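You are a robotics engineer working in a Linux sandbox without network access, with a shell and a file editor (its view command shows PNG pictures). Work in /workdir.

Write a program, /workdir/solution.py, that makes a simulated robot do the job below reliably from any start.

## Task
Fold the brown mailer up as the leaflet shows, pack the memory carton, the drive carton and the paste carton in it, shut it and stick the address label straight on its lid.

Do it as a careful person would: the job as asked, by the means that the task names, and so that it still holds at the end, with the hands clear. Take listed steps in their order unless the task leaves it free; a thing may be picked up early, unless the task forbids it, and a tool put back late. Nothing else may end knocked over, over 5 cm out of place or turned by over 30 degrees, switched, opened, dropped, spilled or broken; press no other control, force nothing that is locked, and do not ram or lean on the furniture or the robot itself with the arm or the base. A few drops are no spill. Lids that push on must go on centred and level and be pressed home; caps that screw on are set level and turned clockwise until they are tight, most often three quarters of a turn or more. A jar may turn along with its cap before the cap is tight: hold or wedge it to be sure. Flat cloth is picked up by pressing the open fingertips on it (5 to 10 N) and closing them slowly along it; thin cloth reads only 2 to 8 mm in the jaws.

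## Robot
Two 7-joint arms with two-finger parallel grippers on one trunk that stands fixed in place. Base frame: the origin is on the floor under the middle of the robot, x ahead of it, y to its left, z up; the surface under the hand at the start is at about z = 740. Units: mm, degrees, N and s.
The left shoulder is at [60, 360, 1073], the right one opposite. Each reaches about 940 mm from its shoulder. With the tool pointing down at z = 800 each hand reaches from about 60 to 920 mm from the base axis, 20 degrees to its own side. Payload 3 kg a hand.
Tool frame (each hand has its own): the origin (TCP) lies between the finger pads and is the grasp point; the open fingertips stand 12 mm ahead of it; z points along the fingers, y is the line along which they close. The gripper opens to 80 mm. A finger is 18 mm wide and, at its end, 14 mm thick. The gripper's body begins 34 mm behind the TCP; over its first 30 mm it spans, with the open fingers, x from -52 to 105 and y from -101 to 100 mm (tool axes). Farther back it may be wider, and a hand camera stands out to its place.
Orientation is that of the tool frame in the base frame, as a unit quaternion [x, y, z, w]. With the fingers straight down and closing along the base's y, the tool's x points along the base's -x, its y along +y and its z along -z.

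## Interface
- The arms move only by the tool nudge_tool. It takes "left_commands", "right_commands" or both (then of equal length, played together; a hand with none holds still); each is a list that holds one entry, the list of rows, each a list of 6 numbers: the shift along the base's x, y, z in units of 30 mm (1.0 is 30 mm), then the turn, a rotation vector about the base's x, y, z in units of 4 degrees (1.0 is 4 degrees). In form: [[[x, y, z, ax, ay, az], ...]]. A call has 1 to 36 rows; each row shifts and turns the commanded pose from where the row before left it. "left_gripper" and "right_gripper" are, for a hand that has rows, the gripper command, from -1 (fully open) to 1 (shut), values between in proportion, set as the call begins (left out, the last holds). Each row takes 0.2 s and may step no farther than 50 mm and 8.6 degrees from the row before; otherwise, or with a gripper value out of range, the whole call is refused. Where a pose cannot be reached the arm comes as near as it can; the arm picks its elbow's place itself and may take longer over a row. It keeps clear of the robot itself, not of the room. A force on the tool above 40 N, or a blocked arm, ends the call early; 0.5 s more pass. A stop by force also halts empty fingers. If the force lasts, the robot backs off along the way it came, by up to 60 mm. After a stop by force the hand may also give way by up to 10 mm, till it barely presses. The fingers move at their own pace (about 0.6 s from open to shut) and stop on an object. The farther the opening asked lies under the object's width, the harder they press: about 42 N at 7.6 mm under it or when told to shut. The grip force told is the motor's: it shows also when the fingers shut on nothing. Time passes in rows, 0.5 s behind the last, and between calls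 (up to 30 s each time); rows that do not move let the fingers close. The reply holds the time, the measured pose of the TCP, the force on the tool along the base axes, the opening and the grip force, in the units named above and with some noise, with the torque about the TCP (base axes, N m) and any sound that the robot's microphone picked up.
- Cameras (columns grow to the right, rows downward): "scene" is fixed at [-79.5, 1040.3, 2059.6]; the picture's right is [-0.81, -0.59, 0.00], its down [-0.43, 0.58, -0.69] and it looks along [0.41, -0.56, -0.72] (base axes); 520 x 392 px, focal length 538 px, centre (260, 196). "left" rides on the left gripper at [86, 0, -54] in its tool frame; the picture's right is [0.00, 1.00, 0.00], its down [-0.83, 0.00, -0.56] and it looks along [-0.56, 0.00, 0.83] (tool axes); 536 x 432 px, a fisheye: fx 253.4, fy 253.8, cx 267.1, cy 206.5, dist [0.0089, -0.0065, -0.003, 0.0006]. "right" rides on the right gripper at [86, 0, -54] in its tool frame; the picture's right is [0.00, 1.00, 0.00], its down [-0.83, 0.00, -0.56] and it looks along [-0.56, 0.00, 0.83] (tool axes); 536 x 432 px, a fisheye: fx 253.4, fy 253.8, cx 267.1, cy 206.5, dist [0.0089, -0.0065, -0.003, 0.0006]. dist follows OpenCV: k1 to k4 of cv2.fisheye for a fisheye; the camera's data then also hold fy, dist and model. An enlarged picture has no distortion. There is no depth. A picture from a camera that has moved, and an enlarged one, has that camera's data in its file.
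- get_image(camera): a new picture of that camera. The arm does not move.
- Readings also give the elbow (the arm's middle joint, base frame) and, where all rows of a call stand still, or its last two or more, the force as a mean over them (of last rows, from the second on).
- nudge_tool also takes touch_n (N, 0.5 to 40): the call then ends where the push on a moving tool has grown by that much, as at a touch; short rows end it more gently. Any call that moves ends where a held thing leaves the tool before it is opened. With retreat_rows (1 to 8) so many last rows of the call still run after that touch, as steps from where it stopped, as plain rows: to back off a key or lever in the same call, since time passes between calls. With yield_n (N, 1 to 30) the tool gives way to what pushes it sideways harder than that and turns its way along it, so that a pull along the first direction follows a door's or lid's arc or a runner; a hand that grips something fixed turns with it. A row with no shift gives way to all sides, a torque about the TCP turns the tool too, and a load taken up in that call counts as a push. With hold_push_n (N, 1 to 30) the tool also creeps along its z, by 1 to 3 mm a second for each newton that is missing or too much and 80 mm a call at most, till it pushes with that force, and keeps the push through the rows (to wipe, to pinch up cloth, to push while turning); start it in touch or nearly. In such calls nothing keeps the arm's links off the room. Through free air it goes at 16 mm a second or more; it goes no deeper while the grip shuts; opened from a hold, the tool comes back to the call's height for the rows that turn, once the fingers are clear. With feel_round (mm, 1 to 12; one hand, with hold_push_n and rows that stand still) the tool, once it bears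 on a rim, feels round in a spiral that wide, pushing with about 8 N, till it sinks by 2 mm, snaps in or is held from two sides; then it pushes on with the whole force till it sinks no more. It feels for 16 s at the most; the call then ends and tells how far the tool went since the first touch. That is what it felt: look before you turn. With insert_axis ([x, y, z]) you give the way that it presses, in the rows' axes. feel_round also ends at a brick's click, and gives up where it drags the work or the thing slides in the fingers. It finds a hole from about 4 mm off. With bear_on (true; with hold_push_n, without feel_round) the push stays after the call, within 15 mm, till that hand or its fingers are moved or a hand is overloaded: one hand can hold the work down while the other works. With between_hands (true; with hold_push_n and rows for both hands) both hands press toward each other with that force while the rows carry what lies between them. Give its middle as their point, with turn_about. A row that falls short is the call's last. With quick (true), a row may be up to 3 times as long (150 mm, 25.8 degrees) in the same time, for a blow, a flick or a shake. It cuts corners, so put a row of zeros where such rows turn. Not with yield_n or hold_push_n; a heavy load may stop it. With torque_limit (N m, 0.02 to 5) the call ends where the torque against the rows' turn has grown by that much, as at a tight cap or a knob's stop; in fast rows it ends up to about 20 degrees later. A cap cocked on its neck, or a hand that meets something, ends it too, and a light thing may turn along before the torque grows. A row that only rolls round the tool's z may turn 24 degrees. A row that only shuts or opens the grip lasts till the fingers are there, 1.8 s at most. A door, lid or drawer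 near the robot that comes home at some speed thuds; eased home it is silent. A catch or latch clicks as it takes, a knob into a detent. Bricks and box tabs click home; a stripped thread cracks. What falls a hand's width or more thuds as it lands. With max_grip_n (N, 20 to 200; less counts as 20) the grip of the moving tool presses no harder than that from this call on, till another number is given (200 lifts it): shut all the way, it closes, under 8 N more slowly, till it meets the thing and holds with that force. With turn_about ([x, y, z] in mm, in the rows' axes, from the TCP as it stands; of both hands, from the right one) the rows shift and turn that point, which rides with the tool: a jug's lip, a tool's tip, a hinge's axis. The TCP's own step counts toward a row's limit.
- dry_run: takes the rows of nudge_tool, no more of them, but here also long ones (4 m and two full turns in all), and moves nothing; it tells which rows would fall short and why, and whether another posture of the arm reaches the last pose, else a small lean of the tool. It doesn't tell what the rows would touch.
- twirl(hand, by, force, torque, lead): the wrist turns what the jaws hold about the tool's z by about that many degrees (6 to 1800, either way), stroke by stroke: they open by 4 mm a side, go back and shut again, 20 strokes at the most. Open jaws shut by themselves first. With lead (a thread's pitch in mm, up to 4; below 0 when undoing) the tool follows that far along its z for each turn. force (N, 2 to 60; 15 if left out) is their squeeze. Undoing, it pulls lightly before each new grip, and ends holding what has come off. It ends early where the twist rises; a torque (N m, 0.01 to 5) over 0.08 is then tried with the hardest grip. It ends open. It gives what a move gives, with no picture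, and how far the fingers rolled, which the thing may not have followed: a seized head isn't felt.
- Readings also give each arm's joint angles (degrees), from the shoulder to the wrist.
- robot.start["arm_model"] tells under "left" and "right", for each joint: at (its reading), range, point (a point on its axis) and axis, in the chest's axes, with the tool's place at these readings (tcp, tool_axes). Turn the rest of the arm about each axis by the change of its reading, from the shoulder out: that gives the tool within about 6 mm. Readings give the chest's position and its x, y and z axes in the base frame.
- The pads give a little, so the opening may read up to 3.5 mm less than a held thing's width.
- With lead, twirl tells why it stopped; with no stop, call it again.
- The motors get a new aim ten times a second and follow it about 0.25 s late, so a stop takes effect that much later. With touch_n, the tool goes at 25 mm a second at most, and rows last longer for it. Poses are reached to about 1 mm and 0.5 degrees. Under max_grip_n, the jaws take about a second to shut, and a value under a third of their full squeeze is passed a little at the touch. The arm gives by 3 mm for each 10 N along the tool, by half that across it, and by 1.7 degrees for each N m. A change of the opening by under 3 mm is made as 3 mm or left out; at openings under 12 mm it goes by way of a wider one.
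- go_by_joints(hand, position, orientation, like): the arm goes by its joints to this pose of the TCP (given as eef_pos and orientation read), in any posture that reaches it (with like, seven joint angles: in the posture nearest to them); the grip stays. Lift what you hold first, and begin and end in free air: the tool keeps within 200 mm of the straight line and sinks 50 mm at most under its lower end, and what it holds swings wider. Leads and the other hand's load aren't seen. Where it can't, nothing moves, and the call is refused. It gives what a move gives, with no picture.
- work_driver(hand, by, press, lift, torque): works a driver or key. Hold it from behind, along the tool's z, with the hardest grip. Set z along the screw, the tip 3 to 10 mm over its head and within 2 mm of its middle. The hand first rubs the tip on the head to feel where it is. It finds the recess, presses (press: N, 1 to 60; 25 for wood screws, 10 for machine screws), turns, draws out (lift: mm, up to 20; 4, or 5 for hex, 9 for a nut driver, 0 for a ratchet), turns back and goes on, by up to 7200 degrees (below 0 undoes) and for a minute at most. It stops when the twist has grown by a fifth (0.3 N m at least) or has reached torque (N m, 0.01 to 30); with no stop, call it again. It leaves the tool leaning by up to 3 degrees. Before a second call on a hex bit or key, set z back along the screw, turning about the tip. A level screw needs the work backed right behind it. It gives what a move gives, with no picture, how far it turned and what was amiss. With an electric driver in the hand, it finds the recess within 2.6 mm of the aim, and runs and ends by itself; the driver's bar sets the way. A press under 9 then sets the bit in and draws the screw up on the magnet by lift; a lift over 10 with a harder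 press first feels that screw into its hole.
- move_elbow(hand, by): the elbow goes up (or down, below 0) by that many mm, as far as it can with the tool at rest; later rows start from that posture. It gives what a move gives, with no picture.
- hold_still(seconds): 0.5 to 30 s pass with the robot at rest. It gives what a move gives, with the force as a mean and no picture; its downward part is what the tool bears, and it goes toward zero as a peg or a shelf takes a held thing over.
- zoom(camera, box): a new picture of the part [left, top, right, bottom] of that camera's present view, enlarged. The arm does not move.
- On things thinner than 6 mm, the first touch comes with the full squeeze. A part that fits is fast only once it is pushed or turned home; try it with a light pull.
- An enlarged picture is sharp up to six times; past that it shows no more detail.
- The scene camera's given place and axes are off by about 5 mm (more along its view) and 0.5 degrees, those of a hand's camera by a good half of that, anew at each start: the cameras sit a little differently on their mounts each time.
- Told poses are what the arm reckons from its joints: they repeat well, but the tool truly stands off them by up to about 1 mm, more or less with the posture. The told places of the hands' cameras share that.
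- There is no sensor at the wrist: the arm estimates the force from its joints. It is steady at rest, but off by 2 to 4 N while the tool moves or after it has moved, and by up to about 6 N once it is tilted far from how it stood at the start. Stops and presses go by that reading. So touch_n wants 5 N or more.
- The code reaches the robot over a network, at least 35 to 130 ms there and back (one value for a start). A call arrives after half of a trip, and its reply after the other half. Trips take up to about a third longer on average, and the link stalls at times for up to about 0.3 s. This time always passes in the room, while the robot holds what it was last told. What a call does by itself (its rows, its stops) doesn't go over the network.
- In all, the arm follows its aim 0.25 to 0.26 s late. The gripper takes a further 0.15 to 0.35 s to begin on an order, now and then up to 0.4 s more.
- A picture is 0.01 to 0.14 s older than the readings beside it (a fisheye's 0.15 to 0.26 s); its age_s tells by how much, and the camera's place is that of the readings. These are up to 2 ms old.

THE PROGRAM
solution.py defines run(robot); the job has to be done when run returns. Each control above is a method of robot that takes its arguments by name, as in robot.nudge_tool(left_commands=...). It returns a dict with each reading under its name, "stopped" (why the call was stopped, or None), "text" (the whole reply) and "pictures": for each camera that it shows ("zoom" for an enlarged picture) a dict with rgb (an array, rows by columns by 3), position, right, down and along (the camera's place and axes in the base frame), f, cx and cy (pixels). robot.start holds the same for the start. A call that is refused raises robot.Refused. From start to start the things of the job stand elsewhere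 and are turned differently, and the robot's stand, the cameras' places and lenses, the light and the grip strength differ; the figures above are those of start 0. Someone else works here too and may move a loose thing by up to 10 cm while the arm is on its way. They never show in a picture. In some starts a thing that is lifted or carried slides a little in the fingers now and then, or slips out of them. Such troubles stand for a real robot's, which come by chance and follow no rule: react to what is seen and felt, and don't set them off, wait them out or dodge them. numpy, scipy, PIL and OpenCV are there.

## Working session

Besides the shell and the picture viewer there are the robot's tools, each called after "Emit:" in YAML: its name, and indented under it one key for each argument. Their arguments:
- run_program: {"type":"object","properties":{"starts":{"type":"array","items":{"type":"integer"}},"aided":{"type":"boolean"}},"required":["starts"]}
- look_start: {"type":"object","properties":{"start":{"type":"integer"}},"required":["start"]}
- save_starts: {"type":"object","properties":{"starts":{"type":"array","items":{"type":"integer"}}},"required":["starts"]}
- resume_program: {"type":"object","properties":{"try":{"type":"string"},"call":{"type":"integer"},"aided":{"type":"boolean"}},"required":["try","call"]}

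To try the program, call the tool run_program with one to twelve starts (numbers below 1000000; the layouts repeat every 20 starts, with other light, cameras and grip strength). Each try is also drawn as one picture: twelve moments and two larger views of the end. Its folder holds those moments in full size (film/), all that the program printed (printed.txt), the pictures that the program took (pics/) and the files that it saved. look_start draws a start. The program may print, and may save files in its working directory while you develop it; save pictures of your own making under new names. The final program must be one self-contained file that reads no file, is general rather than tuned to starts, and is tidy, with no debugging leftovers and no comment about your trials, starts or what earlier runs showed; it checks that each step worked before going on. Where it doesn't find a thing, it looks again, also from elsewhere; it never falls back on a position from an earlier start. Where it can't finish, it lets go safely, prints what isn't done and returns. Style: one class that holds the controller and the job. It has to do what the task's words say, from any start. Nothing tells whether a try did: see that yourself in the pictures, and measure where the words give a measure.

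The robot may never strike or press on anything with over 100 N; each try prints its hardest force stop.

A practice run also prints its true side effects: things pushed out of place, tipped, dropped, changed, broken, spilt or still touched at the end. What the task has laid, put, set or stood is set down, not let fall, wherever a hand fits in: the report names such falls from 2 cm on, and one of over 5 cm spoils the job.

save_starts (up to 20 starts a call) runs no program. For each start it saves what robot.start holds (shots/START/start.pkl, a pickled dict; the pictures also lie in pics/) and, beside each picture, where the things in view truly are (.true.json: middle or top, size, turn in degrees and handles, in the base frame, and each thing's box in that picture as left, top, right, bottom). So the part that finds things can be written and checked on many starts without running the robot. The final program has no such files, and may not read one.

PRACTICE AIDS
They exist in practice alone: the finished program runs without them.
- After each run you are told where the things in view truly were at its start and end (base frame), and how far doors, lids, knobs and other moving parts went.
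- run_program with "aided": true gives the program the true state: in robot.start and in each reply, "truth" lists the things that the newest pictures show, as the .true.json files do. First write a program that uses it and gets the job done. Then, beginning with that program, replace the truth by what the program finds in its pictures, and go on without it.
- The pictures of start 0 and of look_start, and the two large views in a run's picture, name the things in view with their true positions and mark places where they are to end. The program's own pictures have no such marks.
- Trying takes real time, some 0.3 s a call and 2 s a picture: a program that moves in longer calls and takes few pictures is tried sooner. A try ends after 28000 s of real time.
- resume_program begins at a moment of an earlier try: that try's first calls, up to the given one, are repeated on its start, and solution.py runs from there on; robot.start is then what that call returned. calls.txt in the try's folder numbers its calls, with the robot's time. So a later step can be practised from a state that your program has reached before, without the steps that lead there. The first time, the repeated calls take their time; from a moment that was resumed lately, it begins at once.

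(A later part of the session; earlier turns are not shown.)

```bash
cd /workdir; sed -n 300,552p src/d_job.py
```

```text
                self.release()
            self.away(HAND[-side])
            self.put_pin(HAND[side], u, side * 58, 10)

    def fold_back_ear(self, side):
        self.pin_beside(-side, 100 if side > 0 else 135)
        self.lift_flap('back ear', side, 9, 150, 3)
        self.check_fold(HAND[side], f'{HAND[side]} back ear', 60)

    def raise_back(self):
        """Creases the back wall by way of the right wing, and ends with the right hand holding the lid upright."""
        if self.folds['back'] > 25:
            return
        if self.folds['right wing'] < 40:
            self.pin_beside(1, 135)
            self.lift_flap('wing', -1, 9, 105, 2)
            self.check_fold(RIGHT, 'right wing', 40)
            self.release()
        self.put_pin(LEFT, 0, 200, 5)
        self.rest(RIGHT, FROM_SIDE)
        self.hover(RIGHT, lambda: self.wing_grip(0, 62, radius=95), 100, 44)
        self.move(RIGHT, [self.wing_grip(0, 62)], 20)
        self.clamp(RIGHT, 'wing')
        self.move(RIGHT, [self.wing_grip(back, np.interp(back, (0, 80), (62, 0)), min(5, back / 2))
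                          for back in (5, 10, 15, 20, 28, 36, 44, 52, 60, 68, 76, 84, 91)], 25, 8.5)
        self.wait(3)
        self.move(RIGHT, [self.wing_grip(back, np.interp(back, (44, 85), (25, 0)), 2) for back in range(84, 43, -8)], 28, 8.5)
        self.folds.update({'back': 42, 'right wing': 24})
        self.grip(RIGHT, 76, 3)
        self.move(RIGHT, [self.corner_pose(-1, 42, 2, 0, 15, 124, 76), self.corner_pose(-1, 42, 2, 0, 34, 104, 88),
                          self.corner_pose(-1, 42, 2)], 20, 8)
        self.folds['right wing'] = 2
        self.stand_lid(-1)

    def stand_lid(self, side):
        """Grips the lid's corner, stands the back wall upright on the table and lets the other hand go."""
        hand = HAND[side]
        self.clamp(hand, 'lid')
        self.move(hand, [self.corner_pose(side, back, np.interp(back, (42, 60), (2, 10))) for back in range(round(self.folds['back']) + 8, 85, 8)]
                  + [self.corner_pose(side, *LID_HOLD)], 20, 8.5)
        self.press_down(hand, 16, 10)
        self.folds.update(back=89, lid=2)
        if self.held_by == 'lid':
            self.leave_lid(-side)
            self.press_down(hand, 16)
        elif self.holder:
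            self.release(100)
        self.hold(hand, 'lid')

    def leave_lid(self, side):
        """Lets go of the lid's corner, and on the way turns the wing back out of the side wall's way."""
        behind = self.corner_pose(side, 89, 1, v=122, radius=74)
        spread = shifted(behind, self.along(40 * X))
        self.grip(HAND[side], 44)
        self.move(HAND[side], [self.corner_pose(side, 89, 1, v=105, radius=100), behind, spread, spread, spread], 15)
        self.move(HAND[side], [behind, self.corner_pose(side, 89, 1, 60, v=122, radius=74)])

    def take_lid(self, side):
        """The hand on one side takes the lid's corner, if need be from the other hand."""
        hand, back, lid = HAND[side], self.folds['back'], self.folds['lid']
        if self.holder == hand:
            return
        if back < 75:
            self.take_front(-side)
        self.rest(hand, FROM_SIDE)
        self.hover(hand, lambda: self.corner_pose(side, back, lid, 70), 150, 50 if back > 75 else 76)
        self.move(hand, [self.corner_pose(side, back, lid)], 20)
        self.stand_lid(side)

    def crease_wall(self, side):
        """Raises a side wall by its inner wall, which leaves both standing half way."""
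        hand = HAND[side]
        if self.folds[f'{hand} inner'] < 35:
            self.lift_flap('inner', side, 8, 112, 1)
        self.move(hand, [self.straddle_pose(side, 45, 230, 90, 22)], 30, grip=45)
        self.move(hand, [self.straddle_pose(side, 45, 205, 24, 22), self.inner_grip(side, 2, 66)], 15)
        self.grip(hand, 20)
        self.clamp(hand, 'inner wall')
        self.folds.update({f'{hand} outer': 46, f'{hand} inner': 46})
        self.move(hand, [self.inner_grip(side, *slopes) for slopes in
                         ((12, 74), (24, 82), (35, 90), (50, 99), (60, 104), (70, 109), (80, 113), (90, 116))], 12)
        self.wait(3.5)
        self.move(hand, [self.inner_grip(side, *slopes) for slopes in ((75, 108), (60, 100), (50, 95))], 15)
        self.grip(hand, 58, 3)
        self.move(hand, [self.inner_grip(side, 50, 95, 100)])

    def seat_wall(self, side, preload):
        """Pinches the doubled wall, which brings its tabs over the slots, and presses them in with the palm."""
        hand, pose = HAND[side], self.straddle_pose(side, 9.5, 99.4, 33, 0)
        if self.play({hand: [pose] * 5}, grips={hand: 0 if preload else 9.5}):
            self.play({hand: [pose] * 4})
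        self.push(hand, -Z, 29, [pose] * 9)
        if preload and self.clicks < 2:
            self.play({hand: [shifted(self.aim[hand], -Z)] * 4}, grips={hand: 12.5})
            self.push(hand, -Z, 27, [pose] * 5)
        if self.clicks < 2:
            self.play({hand: [self.aim[hand]] * 3}, grips={hand: 30})
            self.push(hand, -Z, 27, [pose] * 4)
        self.play({hand: [shifted(self.pose(hand), 4 * Z)] * 3}, grips={hand: 26})

    def fold_wall(self, side):
        hand = HAND[side]

        def jaws(opening, *path):
            return [self.straddle_pose(side, opening, *point) for point in path]

        self.take_lid(-side)
        self.rest(hand)
        if self.folds[f'{hand} outer'] < 25:
            self.crease_wall(side)
        self.clicks = 0
        self.move(hand, jaws(58, (240, 120, 35), (215, 50, 45)), 30, grip=58)
        self.move(hand, jaws(58, (150, 38, 45)), 12)
        self.move(hand, jaws(58, (124, 44, 42), (110, 50, 34)), 10)
        self.move(hand, jaws(58, (100, 55, 25), (98.5, 52, 12)), 8)
        self.play({hand: jaws(40, (98.5, 46, 5), (98.5, 37, 0))}, 8, grips={hand: 40})
        self.play({hand: jaws(24, (99, 34, 0))}, 8, grips={hand: 24})
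        for preload in (side < 0, side > 0, True, False):
            if self.clicks < 2:
                self.seat_wall(side, preload)
        self.play({hand: [shifted(self.pose(hand), 6 * Z)] * 3}, 4, grips={hand: 40})
        self.shift(hand, 70 * Z, 25)
        self.folds.update({f'{hand} outer': 90, f'{hand} top': 90, f'{hand} inner': 90,
                           f'{hand} front ear': 90, f'{hand} back ear': 90, 'front': 88})
        self.move(hand, [self.tcp((-25, side * 130, 140), self.aim[hand][1]), self.tcp((-10, side * 260, 150), downward(180))], 45)
        self.away(hand)
        self.look(hand, folds=[f'{hand} outer'])
        if self.folds[f'{hand} outer'] < 75:
            self.folds.update({f'{hand} outer': 50, f'{hand} top': 45, f'{hand} inner': 45})
            raise RuntimeError(f'the {hand} wall has not latched')

    # ---- Cartons ----

    def seek(self, hand, find, place):
        """Finds a thing near its last place, else from higher up and from elsewhere."""
        views = []
        for x, y, z in [(None, None, None), (*place[:2], 1010), (450, SIDE[hand] * 250, 1080), (650, SIDE[hand] * 250, 1050), (500, 0, 1080)]:
            if x:
                self.play({hand: [shifted(self.aim[hand], Z * max(1010 - self.aim[hand][0][2], 0))]}, 48)
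                self.play({hand: self.winding(hand, (vec(min(x, 750), y, z), downward(180, -15)))}, 48, 8.5, {hand: 80})
            views = views[-1:] + [self.picture(hand)]
            found, score = find(views, place, 320 if x else 115)
            if score > 0.5:
                return found
        raise RuntimeError('a thing is not found')

    def carton_pose(self, name, place):
        """The grip on the upper half of a carton; far from the shoulder the hand leans."""
        outward = place[:2] - SHOULDER[RIGHT]
        lean = np.interp(np.linalg.norm(outward), (REACH, REACH + 80), (0, 20))
        rotation = turn(vec(*polar(bearing(outward) - 90), 0), lean) @ downward(wrap(2 * (place[2] + 110)) / 2 - 110, 5)
        return vec(*place[:2], TABLE + CARTONS[name][0][2] - 8) - TIP * rotation[:, 2], rotation

    def round_lid(self, pose, height, grip=None):
        """Hops to a pose on the right of the mailer, by way of the lane that is clear of the upright lid."""
        start, end = self.local(self.aim[RIGHT][0]), self.local(pose[0])
        if self.folds['back'] > 25 and min(start[0], end[0]) < 160 and max(start[0], end[0]) > 0:
            for (u, v, _), rotation in ((start, self.aim[RIGHT][1]), (end, pose[1])):
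                if v > -265:
                    self.hop(RIGHT, (self.placed(vec(u, -265, height + TIP), self.place), rotation), height, grip)
        self.hop(RIGHT, pose, height, grip)

    def pick(self, name):
        width = CARTONS[name][0][1]

        def find(views, guess, span):
            return self.find_carton(views, name, guess, span)

        for _ in range(4):
            before = self.cartons[name]
            self.round_lid(shifted(self.carton_pose(name, before), 70 * Z), 78, width + 22)
            self.cartons[name] = self.seek(RIGHT, find, before)
            if np.linalg.norm(self.carton_pose(name, self.cartons[name])[0] + 70 * Z - self.aim[RIGHT][0]) < 15:
                break
        pose = self.carton_pose(name, self.cartons[name])
        self.move(RIGHT, self.winding(RIGHT, shifted(pose, 22 * Z)), grip=width + 22)
        self.move(RIGHT, [pose], 8, touch_n=20)
        self.grip(RIGHT, 0, 3, max_grip_n=20)
        if abs(self.opening(RIGHT) - width + 1) > 3.5:
            raise RuntimeError(f'the {name} carton is not in the jaws')
        self.carried = name

    def set_down(self, pose):
        self.move(RIGHT, [shifted(pose, 12 * Z)], 20)
        self.play({RIGHT: [pose]}, 5, touch_n=8)
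        opening = CARTONS[self.carried][0][1] + 5
        self.carried = None
        self.grip(RIGHT, opening, max_grip_n=200)
        self.shift(RIGHT, 70 * Z, 30)

    def park(self, name, place):
        """Puts a carton where it is out of the way."""
        self.pick(name)
        (position, rotation), before = self.aim[RIGHT], self.cartons[name]
        camera = bearing(rotation[:, 0])
        change = wrap(2 * (camera + place[2] - before[2] + 110)) / 2 - 110 - camera
        pose = self.placed(position - vec(*before[:2], TABLE), (*place[:2], change)), turn(Z, change) @ rotation
        self.hop(RIGHT, shifted(pose, 30 * Z), 36)
        self.set_down(pose)
        self.cartons[name] = self.seek(RIGHT, lambda views, guess, span: self.find_carton(views, name, guess, span), place)
        if np.linalg.norm(self.cartons[name][:2] - place[:2]) > 15:
            raise RuntimeError(f'the {name} carton is not where it was put')

    def packed(self, name, view):
        """Whether the carton's colour shows through the opening of the box."""
        spots = np.stack(np.meshgrid(np.arange(-50, 51, 4.0), np.arange(-86, 87, 4.0), [19.0]), -1).reshape(-1, 3)
        pixels = self.project(view, self.placed(spots, self.place))
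        return 16 * (self.sample(view[name], pixels) * self.sample(view['seen'], pixels, 0) > 0.5).sum() > 400

    def pack(self, name):
        _, v, roll = CARTONS[name]
        rotation = turn(X, roll) @ downward(180, 5)
        if self.holder:
            self.release()
        if self.postures[LEFT] != FROM_SIDE:
            self.rest(LEFT, FROM_SIDE)
        self.move(LEFT, [self.tcp((40, 260, 230), downward(90, 45))], 40, 8)
        self.rest(RIGHT)
        self.pick(name)
        self.round_lid(self.tcp((-25, -265, 50), rotation), 36)
        self.move(RIGHT, [self.tcp((-25, -260, 112), rotation)], 35)
        self.look(LEFT, RIGHT)
        self.move(RIGHT, [self.tcp((-25, -260, 112), rotation), self.tcp((-25, v, 112), rotation)], 35)
        if self.look(RIGHT) > 12:
            raise RuntimeError('the mailer has moved')
        self.move(RIGHT, [self.tcp((-4, v, 112), rotation), self.tip((-1, v, 85), rotation)], 20)
        self.set_down(self.tip((-1, v, 27.5), rotation))
        self.move(RIGHT, [self.tcp((-25, v, 125), downward(180, 5))], 30)
        inside = self.packed(name, self.picture(RIGHT))
        self.move(RIGHT, [self.tcp((-25, -265, 125), downward(180, 5))], 48)
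        if not inside:
            raise RuntimeError(f'the {name} carton is not in the box')

    # ---- Shutting ----

    def carry_box(self):
        """Slides the packed box by its right wall."""
        goal = self.box_place()
        if self.distance(self.place, goal) > 25:
            self.hover(RIGHT, lambda: shifted(self.straddle_pose(-1, 36, 112.6, 110, 0), self.along(-20 * X)), 110, 36)
            self.move(RIGHT, [self.straddle_pose(-1, 36, 112.6, z, 0) for z in (90, 50)], 20)
            self.clamp(RIGHT, 'side wall', 14)
            self.hold(RIGHT, 'wall')
            self.slide(self.route(goal, (0, 0)))
            self.release()

    def fold_wing(self, side):
        """One hand holds the upright lid by the top of its tuck flap, near the wing that the other one folds."""
        hand, other, name = HAND[side], HAND[-side], f'{HAND[side]} wing'

        def top(height):
            return self.tcp(LID_HINGE + (0, side * 35, height), downward(-side * 90))
```

```bash
cd /workdir; cat src/overlay.py; cat src/lg.sh src/notes.sh src/build.sh; ls runs | tail -15
```

```text
import pickle, sys, time, traceback
from PIL import Image
np.set_printoptions(precision=1, suppress=True, linewidth=200)
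TRUE = {'front': 'front wall', 'back': 'back wall', 'lid': 'lid', 'tuck': 'tuck flap'}
for _n in HAND.values():
    TRUE.update({f'{_n} front ear': f'{_n} front ear', f'{_n} back ear': f'{_n} back ear', f'{_n} wing': f'{_n} lid wing',
                 f'{_n} outer': f'{_n} outer wall', f'{_n} top': f'{_n} wall top', f'{_n} inner': f'{_n} inner wall'})
KEEP = ('mounts', 'place', 'folds', 'holder', 'held_by', 'anchor', 'cartons', 'carried', 'label', 'near_edge', 'right_edge', 'back', 'work_place', 'aim', 'postures')


class Done(BaseException):
    pass


class Dev(MailerJob):
    override, first, last, state, keep_pictures = False, None, None, None, True

    def __init__(s, robot):
        robot.start.setdefault('arm_model', ARM)
        s.T, s.now, s.n, s.out, s.meta, s.notes = {}, [], 0, open('log.txt', 'w'), [], []
        super().__init__(robot)
        s.truth(robot.start)
        if s.state:
            s.n, state = s.state
            for k, v in state.items(): setattr(s, k, v)

    def log(s, *a):
        print(f"[{s.n}] t{s.reading['time']:.0f}", *a, file=s.out, flush=True)

    def note(s, *a):
        s.log('**', *a); s.notes.append(f'[{s.n}]' + ' '.join(map(str, a))[:90])

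    def truth(s, r):
        t = r.get('truth')
        if t:
            t = t['things'] if isinstance(t, dict) else t
            s.now = [x['name'].replace('brown mailer ', '') for x in t]
            for n, x in zip(s.now, t):
                if n in s.T and (n == 'brown mailer' or 'carton' in n or 'label' in n) and hasattr(s, 'carried'):
                    d = vec(*x['centre']) - s.T[n]['centre']
                    if np.linalg.norm(d) > 15 and not (s.carried and s.carried in n) and not (s.held_by in ('front', 'wall')) and not ('carton' in n and s.folds['left wing'] > 60):
                        s.note('JUMP', n, d)
            s.T.update(zip(s.now, t))

    def true_place(s):
        m = s.T.get('brown mailer')
        return vec(*m['centre'][:2], wrap(m['yaw'] + 90)) if m and 'brown mailer' in s.now else None

    def angles(s):
        ab = lambda n: ''.join(w[0] for w in n.split()).upper()
        p = s.true_place()
        return ' '.join(f"{ab(n)}={s.T[n]['now']:.0f}" for n in sorted(s.now) if 'now' in s.T[n] and abs(s.T[n]['now']) > 1.6) + \
            ('' if p is None or s.place is None else f" |err {s.place - p} t{s.T['brown mailer']['tilt']}")

    def call(s, control, **a):
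        s.n += 1
        where = '/'.join(f.name for f in traceback.extract_stack()[:-1] if f.name not in ('play', 'move', 'call', 'run', 'work', 'attempt', 'shift', '<module>', '<lambda>', '<listcomp>'))
        r = super().call(control, **a); s.truth(r)
        hands = [h for h in SIDE if h + '_commands' in a or a.get('hand') == h]
        if hands:
            f = lambda v, n=0: ','.join(f'{x:.{n}f}' for x in v)
            loc = (lambda p: p) if s.place is None else s.local
            extra = ' / '.join(l for l in r['text'].split('\n') if 'heard' in l or 'short by' in l or 'leant' in l)[:200]
            s.log('/'.join(where.split('/')[-3:]), *[f"{h[0]}({f(loc(s.pose(h)[0]), 1)}) F({f(s.force(h) @ turn(Z, 0 if s.place is None else s.place[2]))}) w{s.opening(h):.0f} j{f(s.reading[h + '_joint angles'])} e{f(s.reading[h + '_elbow'])}" for h in hands], s.angles(), extra)
            if 'seat_wall' in where:
                for h in hands:
                    if h + ' inner wall' in s.now and h + ' wall top' in s.now:
                        a, b, c = (s.T[f'{h} {k}']['now'] for k in ('outer wall', 'wall top', 'inner wall'))
                        tip = vec(98, HALF) + polar(a, 68.3) + polar(a + b, 6.8) + polar(a + b + c, 67.4)
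                        s.log(f"SEAT {h[0]} w{s.opening(h):.1f} z{s.local(s.pose(h)[0])[2]:.1f} F{s.force(h)[2]:.0f} {a:.1f}/{b:.1f}/{c:.1f} tip {tip[0]:.1f},{tip[1]:.1f} BW{s.T['back wall']['now']:.0f}", '*' * r['text'].count('click'))
            if r['stopped'] and 'as was asked' not in r['stopped'] and not ('held thing' in r['stopped'] and '_wall' in where): s.note('STOP', where.split('/')[-1], r['stopped'][11:75])
            elif 'short by' in extra: s.note('SHORT', '/'.join(where.split('/')[-2:]), extra[:60])
        return r

    def develop(s, hand, picture):
        if s.keep_pictures:
            Image.fromarray(np.asarray(picture['rgb']).astype(np.uint8)).save(f'v{s.n:03d}.png')
            s.meta.append(dict(n=s.n, hand=hand, picture={k: v for k, v in picture.items() if k != 'rgb'}, by=[f.name for f in traceback.extract_stack()[-7:-2]],
                               reading={k: v for k, v in s.reading.items() if k.startswith(('left', 'right'))}, place=s.place, folds=dict(s.folds),
                               mounts=dict(s.mounts), truth=dict(s.T), now=list(s.now)))
        return super().develop(hand, picture)

    def overlap(s, views, place):
        s.iou = super().overlap(views, place); s.ious.append(round(float(s.iou), 2))
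        return s.iou

    def look(s, *hands, folds=()):
        s.ious, before, nominal = [], s.place, dict(s.folds)
        try: moved = super().look(*hands, folds=folds)
        except RuntimeError:
            s.note('UNSEEN', s.ious)
            if not s.override: raise
            moved = 0
        p = s.true_place()
        s.log('LOOK', hands, s.ious, f'moved {moved:.1f}', '' if p is None else f'err {s.place - p}', *[f"{n} {s.folds[n]:.0f}/{s.T.get(TRUE[n], {}).get('now', -99):.0f}" for n in folds])
        if p is not None and s.distance(s.place, p) > 6.5:
            s.note('PLACE', s.place - p)
            if s.override:
                s.place = p; moved = s.distance(before, p)
                if s.holder: s.hold(s.holder, s.held_by)
        for n in folds:
            if TRUE[n] in s.now and abs(s.T[TRUE[n]]['now'] - s.folds[n]) > 12:
                s.note('FOLD', n, f"{s.folds[n]:.0f}/{s.T[TRUE[n]]['now']:.0f}")
                if s.override: s.folds[n] = s.T[TRUE[n]]['now']
            elif TRUE[n] not in s.now and s.override and 'outer' not in n: s.folds[n] = nominal[n]
        return moved

    def find_carton(s, views, name, guess, span):
        p, score = super().find_carton(views, name, guess, span); t = s.T.get(name + ' carton')
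        s.log('CARTON', name, p, f'{score:.2f}', t and (p - vec(*t['centre'][:2], t['yaw']), t['tilt']))
        return p, score

    def find_label(s, views, guess, span):
        p, score = super().find_label(views, guess, span); t = s.T.get('address label')
        s.log('LABEL', p, f'{score:.2f}', t and p - vec(*t['centre'][:2], t['yaw'] + 90))
        return p, score

    def plan(s):
        r = super().plan(); s.log('PLAN', s.place, '->', r[0][-1], r[1], r[2], s.near_edge, s.right_edge)
        return r

    def label_slip(s):
        try: slip = super().label_slip()
        except RuntimeError:
            s.note('NOLABEL')
            if not s.override: raise
            slip = np.zeros(3); s.carried = 'label'
        s.log('SLIP', slip, s.T.get('address label'))
        return slip

    def attempt(s, what, step, *a, **k):
        if s.first:
            if not what.startswith(s.first): return
            s.first = None
        pickle.dump((s.n, {k: getattr(s, k) for k in KEEP if hasattr(s, k)}), open(f'state{s.n:03d}.pkl', 'wb'))
        s.log('=====', what)
        if s.last and what.startswith(s.last): raise Done
        def logged(*a):
            try: return step(*a)
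            except RuntimeError as e: s.note('FAIL', what, e); raise
        return super().attempt(what, logged, *a, **k)


def run(robot):
    job = Dev(robot)
    out, sys.stdout = sys.stdout, job.out
    try: job.work()
    except Done: pass
    except Exception: job.note('CRASH'); traceback.print_exc(file=job.out)
    finally:
        sys.stdout = out; job.log('END', job.angles()); pickle.dump(job.meta, open('meta.pkl', 'wb'))
        print(job.n, 'calls,', len(job.notes), 'notes')

ARM = {'left': {'at': [12.95, 3.97, 7.38, 114.14, -0.55, 61.99, 20.58], 'range': [[-164.0, 164.0], [-99.0, 99.0], [-164.0, 164.0], [6.0, 174.0], [-164.0, 164.0], [-33.0, 179.0], [-209.0, 119.0]], 'point': [[60.0, 360.0, 0.0], [60.0, 360.0, 0.0], [81.3, 355.1, 315.2], [158.5, 326.5, 309.6], [512.3, 194.5, 201.7], [512.3, 194.5, 201.7], [594.6, 163.6, 94.6]], 'axis': [[0.0, 0.0, -1.0], [0.2241, 0.9746, 0.0], [-0.0674, 0.0155, -0.9976], [0.3471, 0.9378, -0.0089], [-0.8261, 0.3102, 0.4705], [0.3513, 0.9363, -0.0004], [0.0011, 0.0, 1.0]], 'slides': [False, False, False, False, False, False, False], 'tcp': [594.5, 163.6, -5.4], 'tool_axes': [[-1.0, -0.0003, 0.0011], [-0.0003, 1.0, 0.0], [-0.0011, 0.0, -1.0]]}, 'right': {'at': [2.83, -3.36, 1.77, 132.37, 0.13, 50.99, 4.47], 'range': [[-164.0, 164.0], [-99.0, 99.0], [-164.0, 164.0], [6.0, 174.0], [-164.0, 164.0], [-33.0, 179.0], [-209.0, 119.0]], 'point': [[60.0, -360.0, 0.0], [60.0, -360.0, 0.0], [41.5, -360.9, 315.5], [123.6, -354.3, 320.3], [472.8, -326.6, 142.7], [472.8, -326.6, 142.7], [560.5, -319.7, 35.7]], 'axis': [[0.0, 0.0, 1.0], [-0.0494, 0.9988, 0.0], [-0.0585, -0.0029, 0.9983], [-0.0801, 0.9968, -0.0018], [0.7746, 0.0611, -0.6294], [-0.0787, 0.9969, -0.0001], [0.0001, -0.0001, -1.0]], 'slides': [False, False, False, False, False, False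, False], 'tcp': [560.6, -319.7, -64.3], 'tool_axes': [[-1.0, -0.0008, -0.0001], [-0.0008, 1.0, -0.0001], [0.0001, -0.0001, -1.0]]}}
#!/bin/bash
# lg.sh run from to keys-regex [joints]
python3 - "$@" <<'P'
import sys,re,glob
run,a,b,keys=sys.argv[1],int(sys.argv[2]),int(sys.argv[3]),sys.argv[4].split(',') if len(sys.argv)>4 else []
J=len(sys.argv)>5
for l in open(glob.glob('/workdir/runs/'+run+'*')[0]+'/log.txt'):
    m=re.match(r'\[(\d+)\] t\d+ (.*)',l)
    if not m or not a<=int(m[1])<=b: continue
    t=m[2]
    if t.startswith(('**','LOOK','=====','CARTON','LABEL','SLIP')): print(m[1],t[:90]); continue
    fn=t.split()[0].split('/')[-1][:9]; hs=re.findall(r'([lr]\(\S+\)) F(\(\S+\)) (w\d+) (j\S+)',t); A=dict(re.findall(r'(\w+)=(-?\d+)',t))
    e=re.search(r'\|err \[(.*?)\] t(\d+)',t)
    print(m[1],fn,*[' '.join((re.sub(r'\.\d','',h[0]) if J else h[0],h[1],h[2])+((h[3],) if J else ())) for h in hs],' '.join(f'{k}{A[k]}' for k in keys if k in A),('e'+','.join(f'{float(x):.0f}' for x in e[1].split())+(' t'+e[2] if e[2]!='0' else '')) if e and 'e' in keys else '','CLICK'*t.count('click'))
P
#!/bin/bash
for d in /workdir/runs/$1*; do echo "== $(basename $d) $(grep -o 'PLAN.*' $d/log.txt | head -1 | cut -c6-50)"; grep -E '\*\*|Gave up|is folded' $d/log.txt | sed 's/\] t[0-9]* \*\*/]/' | cut -c1-${2:-80} | head -${3:-7}; done
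#!/bin/bash
# build.sh            -> final program in /workdir/final.py
# build.sh dev 'code' -> solution.py with the logging overlay
cd /workdir/src; cat a_head.py b_see.py c_plan.py d_job.py > ../final.py
if [ "$1" = dev ]; then (cat ../final.py overlay.py; echo "$2") > ../solution.py; fi
python -m pyflakes ../final.py 2>/dev/null; wc -l ../final.py
075_start131
075_start133
075_start134
075_start137
075_start138
076_start140
076_start141
076_start143
076_start145
076_start148
076_start149
076_start151
076_start152
076_start153
076_start158
```

```bash
cd /workdir; grep -n "shut the lid" runs/076_start141/log.txt | head -3; src/lg.sh 076_start141 478 505 L,TF,BW,LLW,RLW,e
```

```text
452:[475] t741 ===== shut the lid
480:[501] t789 ** FAIL shut the lid the tuck flap is not in the box
481:Trying again to shut the lid: the tuck flap is not in the box
478 hop l(69.1,13.2,281.2) (1,1,-3) w64 BW90 LLW90 RLW88 e2,-1,-0 
479 hop l(69.0,13.5,239.2) (1,-0,-2) w64 BW90 LLW90 RLW88 e2,-1,-0 
480 fork_lid r(56.3,-147.3,242.8) (1,-1,2) w40 BW90 LLW90 RLW88 e2,-1,-0 
481 fork_lid r(56.7,-79.5,224.3) (0,-1,1) w40 BW90 LLW90 RLW88 e2,-1,-0 
482 grip r(56.3,-79.3,224.0) (0,-1,2) w2 BW90 LLW90 RLW88 e2,-1,-0 
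483 push r(56.9,-79.2,224.0) (0,-2,11) w2 BW90 LLW90 RLW88 e2,-1,-0 
484 ** JUMP brown mailer [31.  2. -1.]
484 push r(13.1,-79.5,186.9) (-0,-0,7) w2 L13 TF60 LLW90 RLW88 e-29,-3,0 
485 fork_lid l(54.0,13.4,186.2) (2,0,-2) w64 L13 TF61 BW91 LLW90 RLW88 e-29,-3,0 
486 fork_lid l(53.7,14.0,174.1) (7,1,1) w64 L14 TF60 BW91 LLW90 RLW88 e-28,-4,-0 
487 grip r(10.2,-79.1,187.2) (2,-0,2) w14 L15 TF52 BW91 LLW90 RLW88 e-24,-5,-2 
488 ** JUMP brown mailer [-13. -23.  -1.]
488 fork_lid r(-4.0,-152.8,188.9) (1,1,-0) w13 L12 TF41 BW91 LLW90 RLW88 e-11,18,-2 
489 fork_lid l(48.7,12.8,151.2) (2,0,4) w65 L24 TF32 BW91 LLW90 RLW88 e-12,18,-2 
490 fork_lid r(-4.1,-262.5,189.6) (1,2,1) w13 L24 TF32 BW91 LLW90 RLW88 e-12,18,-2 
491 rest r(5.3,-333.7,300.9) (0,1,2) w13 L24 TF32 BW91 LLW90 RLW88 e-12,18,-2 
492 swing r(10.2,-369.6,309.9) (-0,0,0) w13 L24 TF32 BW91 LLW90 RLW88 e-12,18,-2 
493 fork_lid r(-0.7,-229.9,169.9) (-1,-1,1) w80 L24 TF32 BW91 LLW90 RLW88 e-12,18,-2 
494 shut_lid l(-0.9,13.4,125.0) (1,-2,1) w64 L62 TF32 BW91 LLW90 e-11,18,-2 t1 
495 shut_lid l(1.8,12.7,122.6) (0,-0,3) w54 L65 TF32 BW91 LLW90 e-19,17,0 
496 shut_lid l(-12.8,12.8,99.4) (1,-0,3) w54 L82 TF32 BW91 LLW90 e-20,17,0 
497 shut_lid l(-26.8,12.9,95.2) (1,-2,1) w80 L80 TF32 BW91 LLW90 e-21,17,0 
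498 shut_lid l(-29.8,13.2,85.7) (2,0,4) w80 L87 TF31 BW91 LLW90 e-21,18,0 
499 shut_lid l(-31.0,13.1,123.9) (0,-1,1) w80 L64 TF32 LLW90 RLW89 e-21,17,-0 
501 LOOK ('right',) [0.93, 0.96] moved 26.7 err [-0.7  0.2 -0.4] lid 65/64
501 ** FAIL shut the lid the tuck flap is not in the box
502 let_go l(-49.6,31.4,124.0) (0,-1,2) w80 L64 TF32 LLW90 RLW89 e-1,0,-0 
503 let_go l(-49.2,31.9,204.8) (1,-1,0) w80 L48 TF32 LLW90 RLW88 e-1,0,-0 
504 let_go r(-20.4,-211.4,169.8) (0,0,1) w80 L48 TF32 LLW90 RLW88 e-1,0,-0 
505 let_go r(-20.2,-281.0,209.6) (1,-1,1) w80 L48 TF32 LLW90 RLW88 e-1,0,-0 
```

```bash
cd /workdir; grep -n "def \|class " dev/steps.py | head -80
```

```text
1:def pin(d,h,u,v,lean=0,sd=1,over=7):
4:def planar(d,h):
6:def attach(d,h): d.att=(h,*planar(d,h),d.O.copy(),d.M.copy())
7:def follow(d):
9:def where(d): return f"est {d.O[0]:.1f} {d.O[1]:.1f} {np.degrees(np.arctan2(d.M[1,0],d.M[0,0]))-90:.1f}"
10:def push(d,h,axis,force,W,tag='',grip=None):
19:def hold_wing(d,a,w,phi=0,rho=47,cam=-1,sd=-1,bend=0):
24:def flap(d,hinge,out,r,xdir,lean=0,drift=0):
27:    def pose(a,o=0,gap=0,up=0):
33:def edge_axis(d,pose,a): return -d.M@pose.out*np.cos(np.radians(a))-Z*np.sin(np.radians(a))
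34:def edge_start(d,h,pose,force=9):
51:def edge_fold(d,h,pose,top,dwell=0,press=0):
60:def hop(d,h,pose,z=100,grip=None,down=25):
65:def edge_lift(d,h,pose,top,force=9,dwell=0,z=100):
68:def pinned(d): return d.r[d.att[0]+'_grip_width']<20 or d.F(d.att[0])[2]>15
69:def repin(d,force=25):
75:def set_pin(d,h,A,force=25):
77:def back_ear(d,sd): return flap(d,(86,sd*95.2),(0,sd),53.3,(0,sd,0),8)
78:def wing_flap(d,sd): return flap(d,(191,sd*87),(0,sd),60,(0,sd,0),8)
79:def front_flap(d,sd): return flap(d,(-56.5,sd*22),(-1,0),69,(0,sd,0),10,sd*58)
80:def inner_flap(d,sd): return flap(d,(0,sd*169.7),(0,sd),70.8,(-1,0,0))
81:def front_ear(d,sd):
88:def away(d,h,sd): hop(d,h,(d.P(30,sd*270,160),d.tool((0,sd,0))),110)
89:def put_pin(d,h,A,z=100):
91:def unpin(d,z=100):
93:def raise_front(d,sd):
99:def grab_front(d,sd,a=87):
104:def release(d,h,g=44,back=65):
106:def move_blank(d,sd,O,heading):
112:def lift_back(d):
121:def regrip_lid(d):
131:def hold_lid(d,sd,a,bend,phi=36,v=74,r=93,back=0):
135:def nod(q): return q[0],q[1]@rot(Y,-8)
136:def grip_iw(d,sd,a,b,rho=52):
139:def lift_side(d,sd):
150:def straddle(d,sd):
159:def news(d):
163:def seat(d,sd):
171:def palm(d,sd):
178:def leave_wall(d,sd):
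180:def swap_lid(d):
189:def ear_pose(d,sd,e,g,z=40):
192:def ear_nip(d,sd,g):
194:def lay(R,g,side,point,normal):
198:def pack(d,name,v,lean=0):
210:def wing_pose(d,sd,w,dist=38,r=66,gap=0):
214:def fold_wing(d,sd,top=160):
220:def lid_axes(a):
222:def ridge(a): return V(56.5,0,69.35)+109.5*lid_axes(a)[0]
223:def fork_R(d,lean): return rot(d.M@Y,lean)@d.tool((0,1,0))
224:def tuck_pose(d,tau,lean,g,s=50,gap=0,v=14):
227:def fork(d,a,h,g,lean=47,v=14):
231:def posture(d,h,pose,like):
233:def take_corner(d):
237:def hold_tuck(d,tau,back=0,sink=0):
239:def take_tuck(d):
242:def take_fork(d,g=64,lean=52):
249:def close_lid(d,g=64,lean=52):
256:    def down(a):
264:def slant(f,tip,pitch):
266:def take_label(d):
273:def lab(d,name,cam=L):
275:def dab(d,u,v,up,lean=50):
277:def stick_label(d,v=-18,pitch=50):
278:    def A(a3,a2,up=0):
```

```bash
cd /workdir; sed -n 10,18p dev/steps.py; sed -n 210,263p dev/steps.py; for r in 140 149 153; do echo == $r; n=$(grep "===== shut the lid" runs/076_start$r/log.txt | head -1 | sed 's/\[\([0-9]*\)\].*/\1/'); src/lg.sh 076_start$r $((n+6)) $((n+26)) L,TF,e; done
```

```text
def push(d,h,axis,force,W,tag='',grip=None):
    """rows through the poses W, keeping a push along axis"""
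    rows=[]; cur=W[0]
    for p,R in W[1:]:
        rows.append(list((p-cur[0])/30)+list(Rot.from_matrix(R@cur[1].T).as_rotvec(degrees=True)/4)); cur=(p,R)
    d.upd(d.robot.nudge_tool(**{h+'_commands':[rows]},**({} if grip is None else {h+'_gripper':1-grip/40}),hold_push_n=force,insert_axis=[float(x) for x in axis])); d.n+=1; d.moved=(h,)
    f=-d.F(h)@axis; d.cmd[h]=(d.pose(h)[0]+axis*max(f,0)*.35,W[-1][1])
    if tag or d.r['stopped']: d.log(tag)
    return f
def wing_pose(d,sd,w,dist=38,r=66,gap=0):
    t=np.radians(15); R=d.M@frame(V(0,-sd*np.cos(t),-np.sin(t)),-Z); w=np.radians(w)
    m=V(np.cos(w),sd*np.sin(w),0); wd=V(-np.sin(w),sd*np.cos(w),0)
    return lay(R,0,0,d.P(*(V(56.5,sd*87,69.35+r)+wd*dist+m*(TH+gap))),d.M@m)
def fold_wing(d,sd,top=160):
    W=HAND[sd]
    d.p(W,[wing_pose(d,sd,0,90,gap=12)],step=40,turn=8.5,grip={W:0},tag='beside')
    d.p(W,[wing_pose(d,sd,0,gap=12)]+[wing_pose(d,sd,w) for w in range(0,91,15)],step=20,tag='w90')
    d.p(W,[wing_pose(d,sd,w) for w in np.linspace(90,top,6)[1:]],step=12,tag='top'); d.wait(2)
    d.p(W,[wing_pose(d,sd,w) for w in (140,120,100,85)]+[wing_pose(d,sd,85,gap=50)],step=25,tag='rest')
def lid_axes(a):
    a=np.radians(a); return V(-np.cos(a),0,np.sin(a)),V(np.sin(a),0,np.cos(a))
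def ridge(a): return V(56.5,0,69.35)+109.5*lid_axes(a)[0]
def fork_R(d,lean): return rot(d.M@Y,lean)@d.tool((0,1,0))
def tuck_pose(d,tau,lean,g,s=50,gap=0,v=14):
    t,m=lid_axes(90-tau); R=fork_R(d,lean); side=np.sign(R[:,1]@d.M@-X)
    return lay(R,g,side,d.P(*(ridge(90)+s*t+(TH+gap)*m+Y*v)),d.M@m)
def fork(d,a,h,g,lean=47,v=14):
    """jaws astride the ridge of lid and tuck, which is h deep in them; the rear fingertip lies on the lid"""
    e,n=lid_axes(a); R=fork_R(d,lean+a-90); front=R[:,1]*np.sign(R[:,1]@d.M@-X)
    return d.P(*(ridge(a)-h/np.cos(np.radians(lean))*e+TH*n+Y*v))+front*g/2-12*R[:,2],R
def posture(d,h,pose,like):
    d.upd(d.robot.go_by_joints(hand=h,position=list(pose[0]),orientation=list(Rot.from_matrix(pose[1]).as_quat()),like=like)); d.n+=1; d.cmd[h]=d.pose(h); d.moved=(h,); d.log('posture'); print(d.r[h+'_joint angles'])
def take_corner(d):
    C=lambda back=0:hold_lid(d,1,90,0,back=back)
    d.p(L,[C(80)],grip={L:50},step=40,turn=8); d.p(L,[C()],step=20); d.p(L,[C()]*3,grip={L:0},tag='corner')
    push(d,L,-Z,9,[d.cmd[L]]*8,'seated'); attach(d,L)
def hold_tuck(d,tau,back=0,sink=0):
    p,R=hold_lid(d,-1,90,0,15,68,151,back); Q=rot(d.M@Y,-tau); c=d.P(*ridge(90)); return c+Q@(p-c)-Z*sink+d.M@X*min(tau/8,3),Q@R
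def take_tuck(d):
    d.p(Rr,[hold_tuck(d,0,70)],grip={Rr:40},step=30); d.p(Rr,[hold_tuck(d,0)],step=20); d.p(Rr,[hold_tuck(d,0)]*3,grip={Rr:0},tag='tuck held')
    release(d,L,44,80); push(d,Rr,-Z,9,[d.cmd[Rr]]*8,'seated')
def take_fork(d,g=64,lean=52):
    T=lambda tau,gap=0:tuck_pose(d,tau,lean,g,43,gap)
    hop(d,L,T(75,70),270,g)
    d.p(Rr,[hold_tuck(d,t,sink=.5) for t in np.linspace(0,75,9)],step=12,turn=6,tag='rolled')
    d.p(L,[T(75,15)],step=20); d.p(L,[T(75,1)],step=6,tag='on tuck')
    d.p(Rr,[d.cmd[Rr]]*3,grip={Rr:13}); d.cmd[Rr]=d.pose(Rr); d.shift(Rr,-d.cmd[Rr][1][:,2]*75,step=20,tag='off')
    d.p(L,[T(t) for t in (82,88,95,102)]+[fork(d,90,38,g,lean)],step=6,tag='forked')
def close_lid(d,g=64,lean=52):
    d.p(L,[fork(d,a,38,g,lean) for a in (82,74,66,58,50)],step=10,turn=4,tag='a50')
    d.p(L,[fork(d,48,38,54,lean)]*3,grip={L:54},tag='narrow')
    d.p(L,[fork(d,a,38,54,lean) for a in (42,36,31,27)],step=8,turn=4,tag='a27')
    if d.r['stopped'] or d.F(L)[2]>11: return
    d.pic(L,'entry')
    d.p(L,[fork(d,26.5,38,67,lean),fork(d,26,38,80,lean),fork(d,26,38,80,lean)],grip={L:80},tag='wide')
    def down(a):
        e,n=lid_axes(a); R=fork_R(d,np.interp(a,[5,26],[0,lean-64])); return d.P(*(ridge(a)-62*e+TH*n+14*Y))+40*R[:,1]*np.sign(R[:,1]@d.M@-X)-12*R[:,2],R
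    d.p(L,[down(a) for a in (21,16,10,5,2)],step=4,tag='down'); news(d)
    if d.r['stopped']: return
    d.shift(L,Z*40,tag='lifted'); d.wait(2); d.log()
    R=d.tool((0,1,0)); d.p(L,[(d.P(-36,0,120),R)],grip={L:0}); d.p(L,[(d.P(-36,0,88),R)],step=8)
    push(d,L,-Z,15,[d.cmd[L]]*8,'press'); news(d); d.cmd[L]=d.pose(L); d.shift(L,Z*80,tag='shut'); d.wait(5); d.log()
    return d.T['lid']['now']>80
== 140
492 fork_lid r(56.3,-79.5,224.1) (2,1,-4) w40  e4,-1,0 
493 grip r(56.1,-79.4,224.0) (1,1,-4) w3  e3,-1,0 
494 push r(57.0,-79.5,223.9) (2,-0,10) w3 TF2 e3,-1,-1 
495 ** JUMP brown mailer [18.  3.  0.]
495 push r(12.3,-78.7,188.1) (-0,-0,5) w3 L8 TF68 e-15,-4,0 
496 fork_lid l(53.8,13.2,185.8) (-1,-1,-5) w64 L8 TF69 e-15,-4,0 
497 fork_lid l(51.9,13.1,173.4) (2,-2,-4) w64 L8 TF68 e-15,-4,0 
498 grip r(10.7,-78.6,188.9) (3,1,-2) w13 L8 TF60 e-14,-4,-1 
499 fork_lid r(-6.4,-151.3,190.4) (2,2,-3) w12 L10 TF49 e-11,7,-2 
500 fork_lid l(47.9,13.1,151.4) (-4,1,2) w65 L10 TF98 e-11,7,-2 
501 fork_lid r(-6.2,-261.9,189.8) (2,2,-3) w12 L10 TF99 e-11,7,-2 
502 rest r(-5.3,-333.9,299.6) (2,2,-4) w12 L10 TF98 e-12,7,-2 
503 swing r(-4.8,-369.5,310.6) (1,1,-2) w12 L10 TF99 e-12,7,-2 
504 fork_lid r(0.4,-230.6,169.4) (2,-0,-3) w80 L10 TF99 e-12,7,-2 
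505 shut_lid l(-1.8,13.0,125.9) (-2,-0,2) w64 L48 TF88 e-14,7,-1 
506 shut_lid l(1.9,13.1,124.2) (-4,-1,4) w56 L48 TF104 e-15,7,-1 
507 shut_lid l(-13.8,12.8,99.8) (-2,-0,2) w56 L68 TF93 e-20,6,0 
508 shut_lid l(-26.8,12.7,95.1) (-2,-1,2) w80 L69 TF67 e-17,7,0 
509 shut_lid l(-30.2,12.8,86.4) (-0,-2,3) w80 L85 TF56 e-16,7,0 
510 shut_lid l(-30.4,13.2,124.6) (-2,-1,-1) w80 L56 TF57 e-11,7,-2 
512 LOOK ('right',) [0.92, 0.94] moved 18.1 err [ 2.1 -2.1 -0.4] lid 59/56
512 ** FAIL shut the lid the tuck flap is not in the box
== 149
515 fork_lid r(57.3,-80.9,223.2) (0,-0,2) w40  e3,0,0 
516 grip r(56.8,-80.2,223.2) (0,-0,2) w2  e3,-1,0 
517 push r(57.9,-80.2,223.3) (-0,-0,11) w2  e3,-1,-1 
518 ** JUMP brown mailer [34.  4. -1.]
518 push r(14.2,-79.8,187.0) (-2,2,3) w2 L15 TF58 e-31,-5,0 
519 fork_lid l(54.4,14.0,187.6) (0,0,-2) w64 L15 TF58 e-31,-5,0 
520 fork_lid l(53.9,14.6,175.8) (7,0,2) w64 L16 TF57 e-30,-5,-1 
521 grip r(9.9,-79.5,186.5) (-0,0,2) w13 L17 TF49 e-25,-6,-3 
522 ** JUMP brown mailer [-17. -28.   0.]
522 fork_lid r(-3.1,-152.1,190.7) (-1,1,1) w13 L12 TF35 e-8,22,-2 
523 fork_lid l(48.3,13.5,151.7) (0,1,0) w64 L22 TF30 e-7,22,-3 
524 fork_lid r(-3.3,-262.5,190.4) (1,1,2) w13 L21 TF30 e-5,22,-3 
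525 rest r(7.2,-336.5,300.3) (-1,2,0) w13 L19 TF30 e-0,23,-4 
526 swing r(12.1,-372.8,310.6) (-2,0,1) w13 L16 TF30 e5,23,-5 
527 fork_lid r(0.1,-229.8,169.3) (-2,0,1) w80 L15 TF30 e8,23,-6 
528 shut_lid l(-0.8,13.6,126.3) (1,-1,-0) w64 L58 TF30 e11,22,-6 
529 shut_lid l(1.5,13.6,123.6) (-2,0,2) w54 L58 TF30 e11,22,-6 
530 shut_lid l(-13.2,13.9,100.0) (0,2,2) w54 L83 TF30 e12,20,-6 
531 ** JUMP brown mailer [-24.   0.   0.]
531 shut_lid l(-26.6,13.9,97.1) (2,0,3) w79 L87 TF27 e36,20,-8 
532 shut_lid l(-30.5,13.6,86.3) (-0,1,3) w80 L87 TF27 e42,20,-9 
533 shut_lid l(-30.8,13.8,125.4) (-2,0,-1) w80 L63 TF27 e50,20,-12 
535 LOOK ('right',) [0.57, 0.57, 0.92, 0.96] moved 73.2 err [-1.1 -0.4  0.2] lid 65/63
535 ** FAIL shut the lid the tuck flap is not in the box
== 153
482 fork_lid r(56.8,-79.4,223.6) (-6,-2,1) w40  e2,-1,-0 
483 grip r(56.9,-79.3,223.7) (-6,-1,1) w2  e2,-1,-0 
484 push r(57.3,-79.4,223.7) (-7,-0,12) w2  e2,-1,-0 
485 ** JUMP brown mailer [30.  3. -1.]
485 push r(13.5,-79.6,187.5) (-6,-2,6) w2 L13 TF60 e-28,-4,-0 
486 fork_lid l(54.1,13.5,186.1) (-1,-0,1) w64 L13 TF60 e-28,-4,-0 
487 fork_lid l(53.9,14.3,174.8) (5,2,4) w64 L14 TF59 e-28,-4,-0 
488 grip r(10.5,-79.2,187.7) (-3,-1,3) w14 L14 TF52 e-24,-5,-2 
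489 ** JUMP brown mailer [-10. -19.  -1.]
489 fork_lid r(-3.1,-151.9,190.2) (-4,0,0) w13 L12 TF42 e-14,14,-2 
490 fork_lid l(47.8,13.7,151.9) (-3,1,6) w65 L12 TF93 e-14,14,-2 
491 fork_lid r(-3.5,-262.6,190.8) (-3,-1,0) w13 L12 TF93 e-14,14,-2 
492 rest r(4.0,-334.5,300.1) (-5,-1,1) w13 L12 TF94 e-15,14,-2 
493 swing r(6.6,-369.7,309.9) (-2,1,-0) w13 L12 TF94 e-15,14,-2 
494 fork_lid r(0.2,-229.9,170.3) (-4,-1,-1) w80 L12 TF94 e-15,14,-2 
495 shut_lid l(-1.0,13.5,125.5) (-2,0,3) w64 L51 TF77 e-20,13,0 
496 shut_lid l(1.5,13.5,123.9) (-3,0,5) w55 L52 TF90 e-22,13,0 
497 shut_lid l(-13.4,13.6,99.4) (-1,0,3) w54 L72 TF67 e-31,12,0 
498 shut_lid l(-26.4,13.6,95.6) (2,0,3) w80 L71 TF55 e-29,11,0 
499 shut_lid l(-30.2,13.2,86.1) (-0,2,5) w80 L86 TF50 e-28,11,-0 
500 shut_lid l(-30.1,14.0,124.3) (-2,0,-1) w80 L57 TF52 e-20,11,-2 
502 LOOK ('right',) [0.92, 0.96] moved 25.9 err [-0.5  0.6  0. ] lid 60/57
502 ** FAIL shut the lid the tuck flap is not in the box
```

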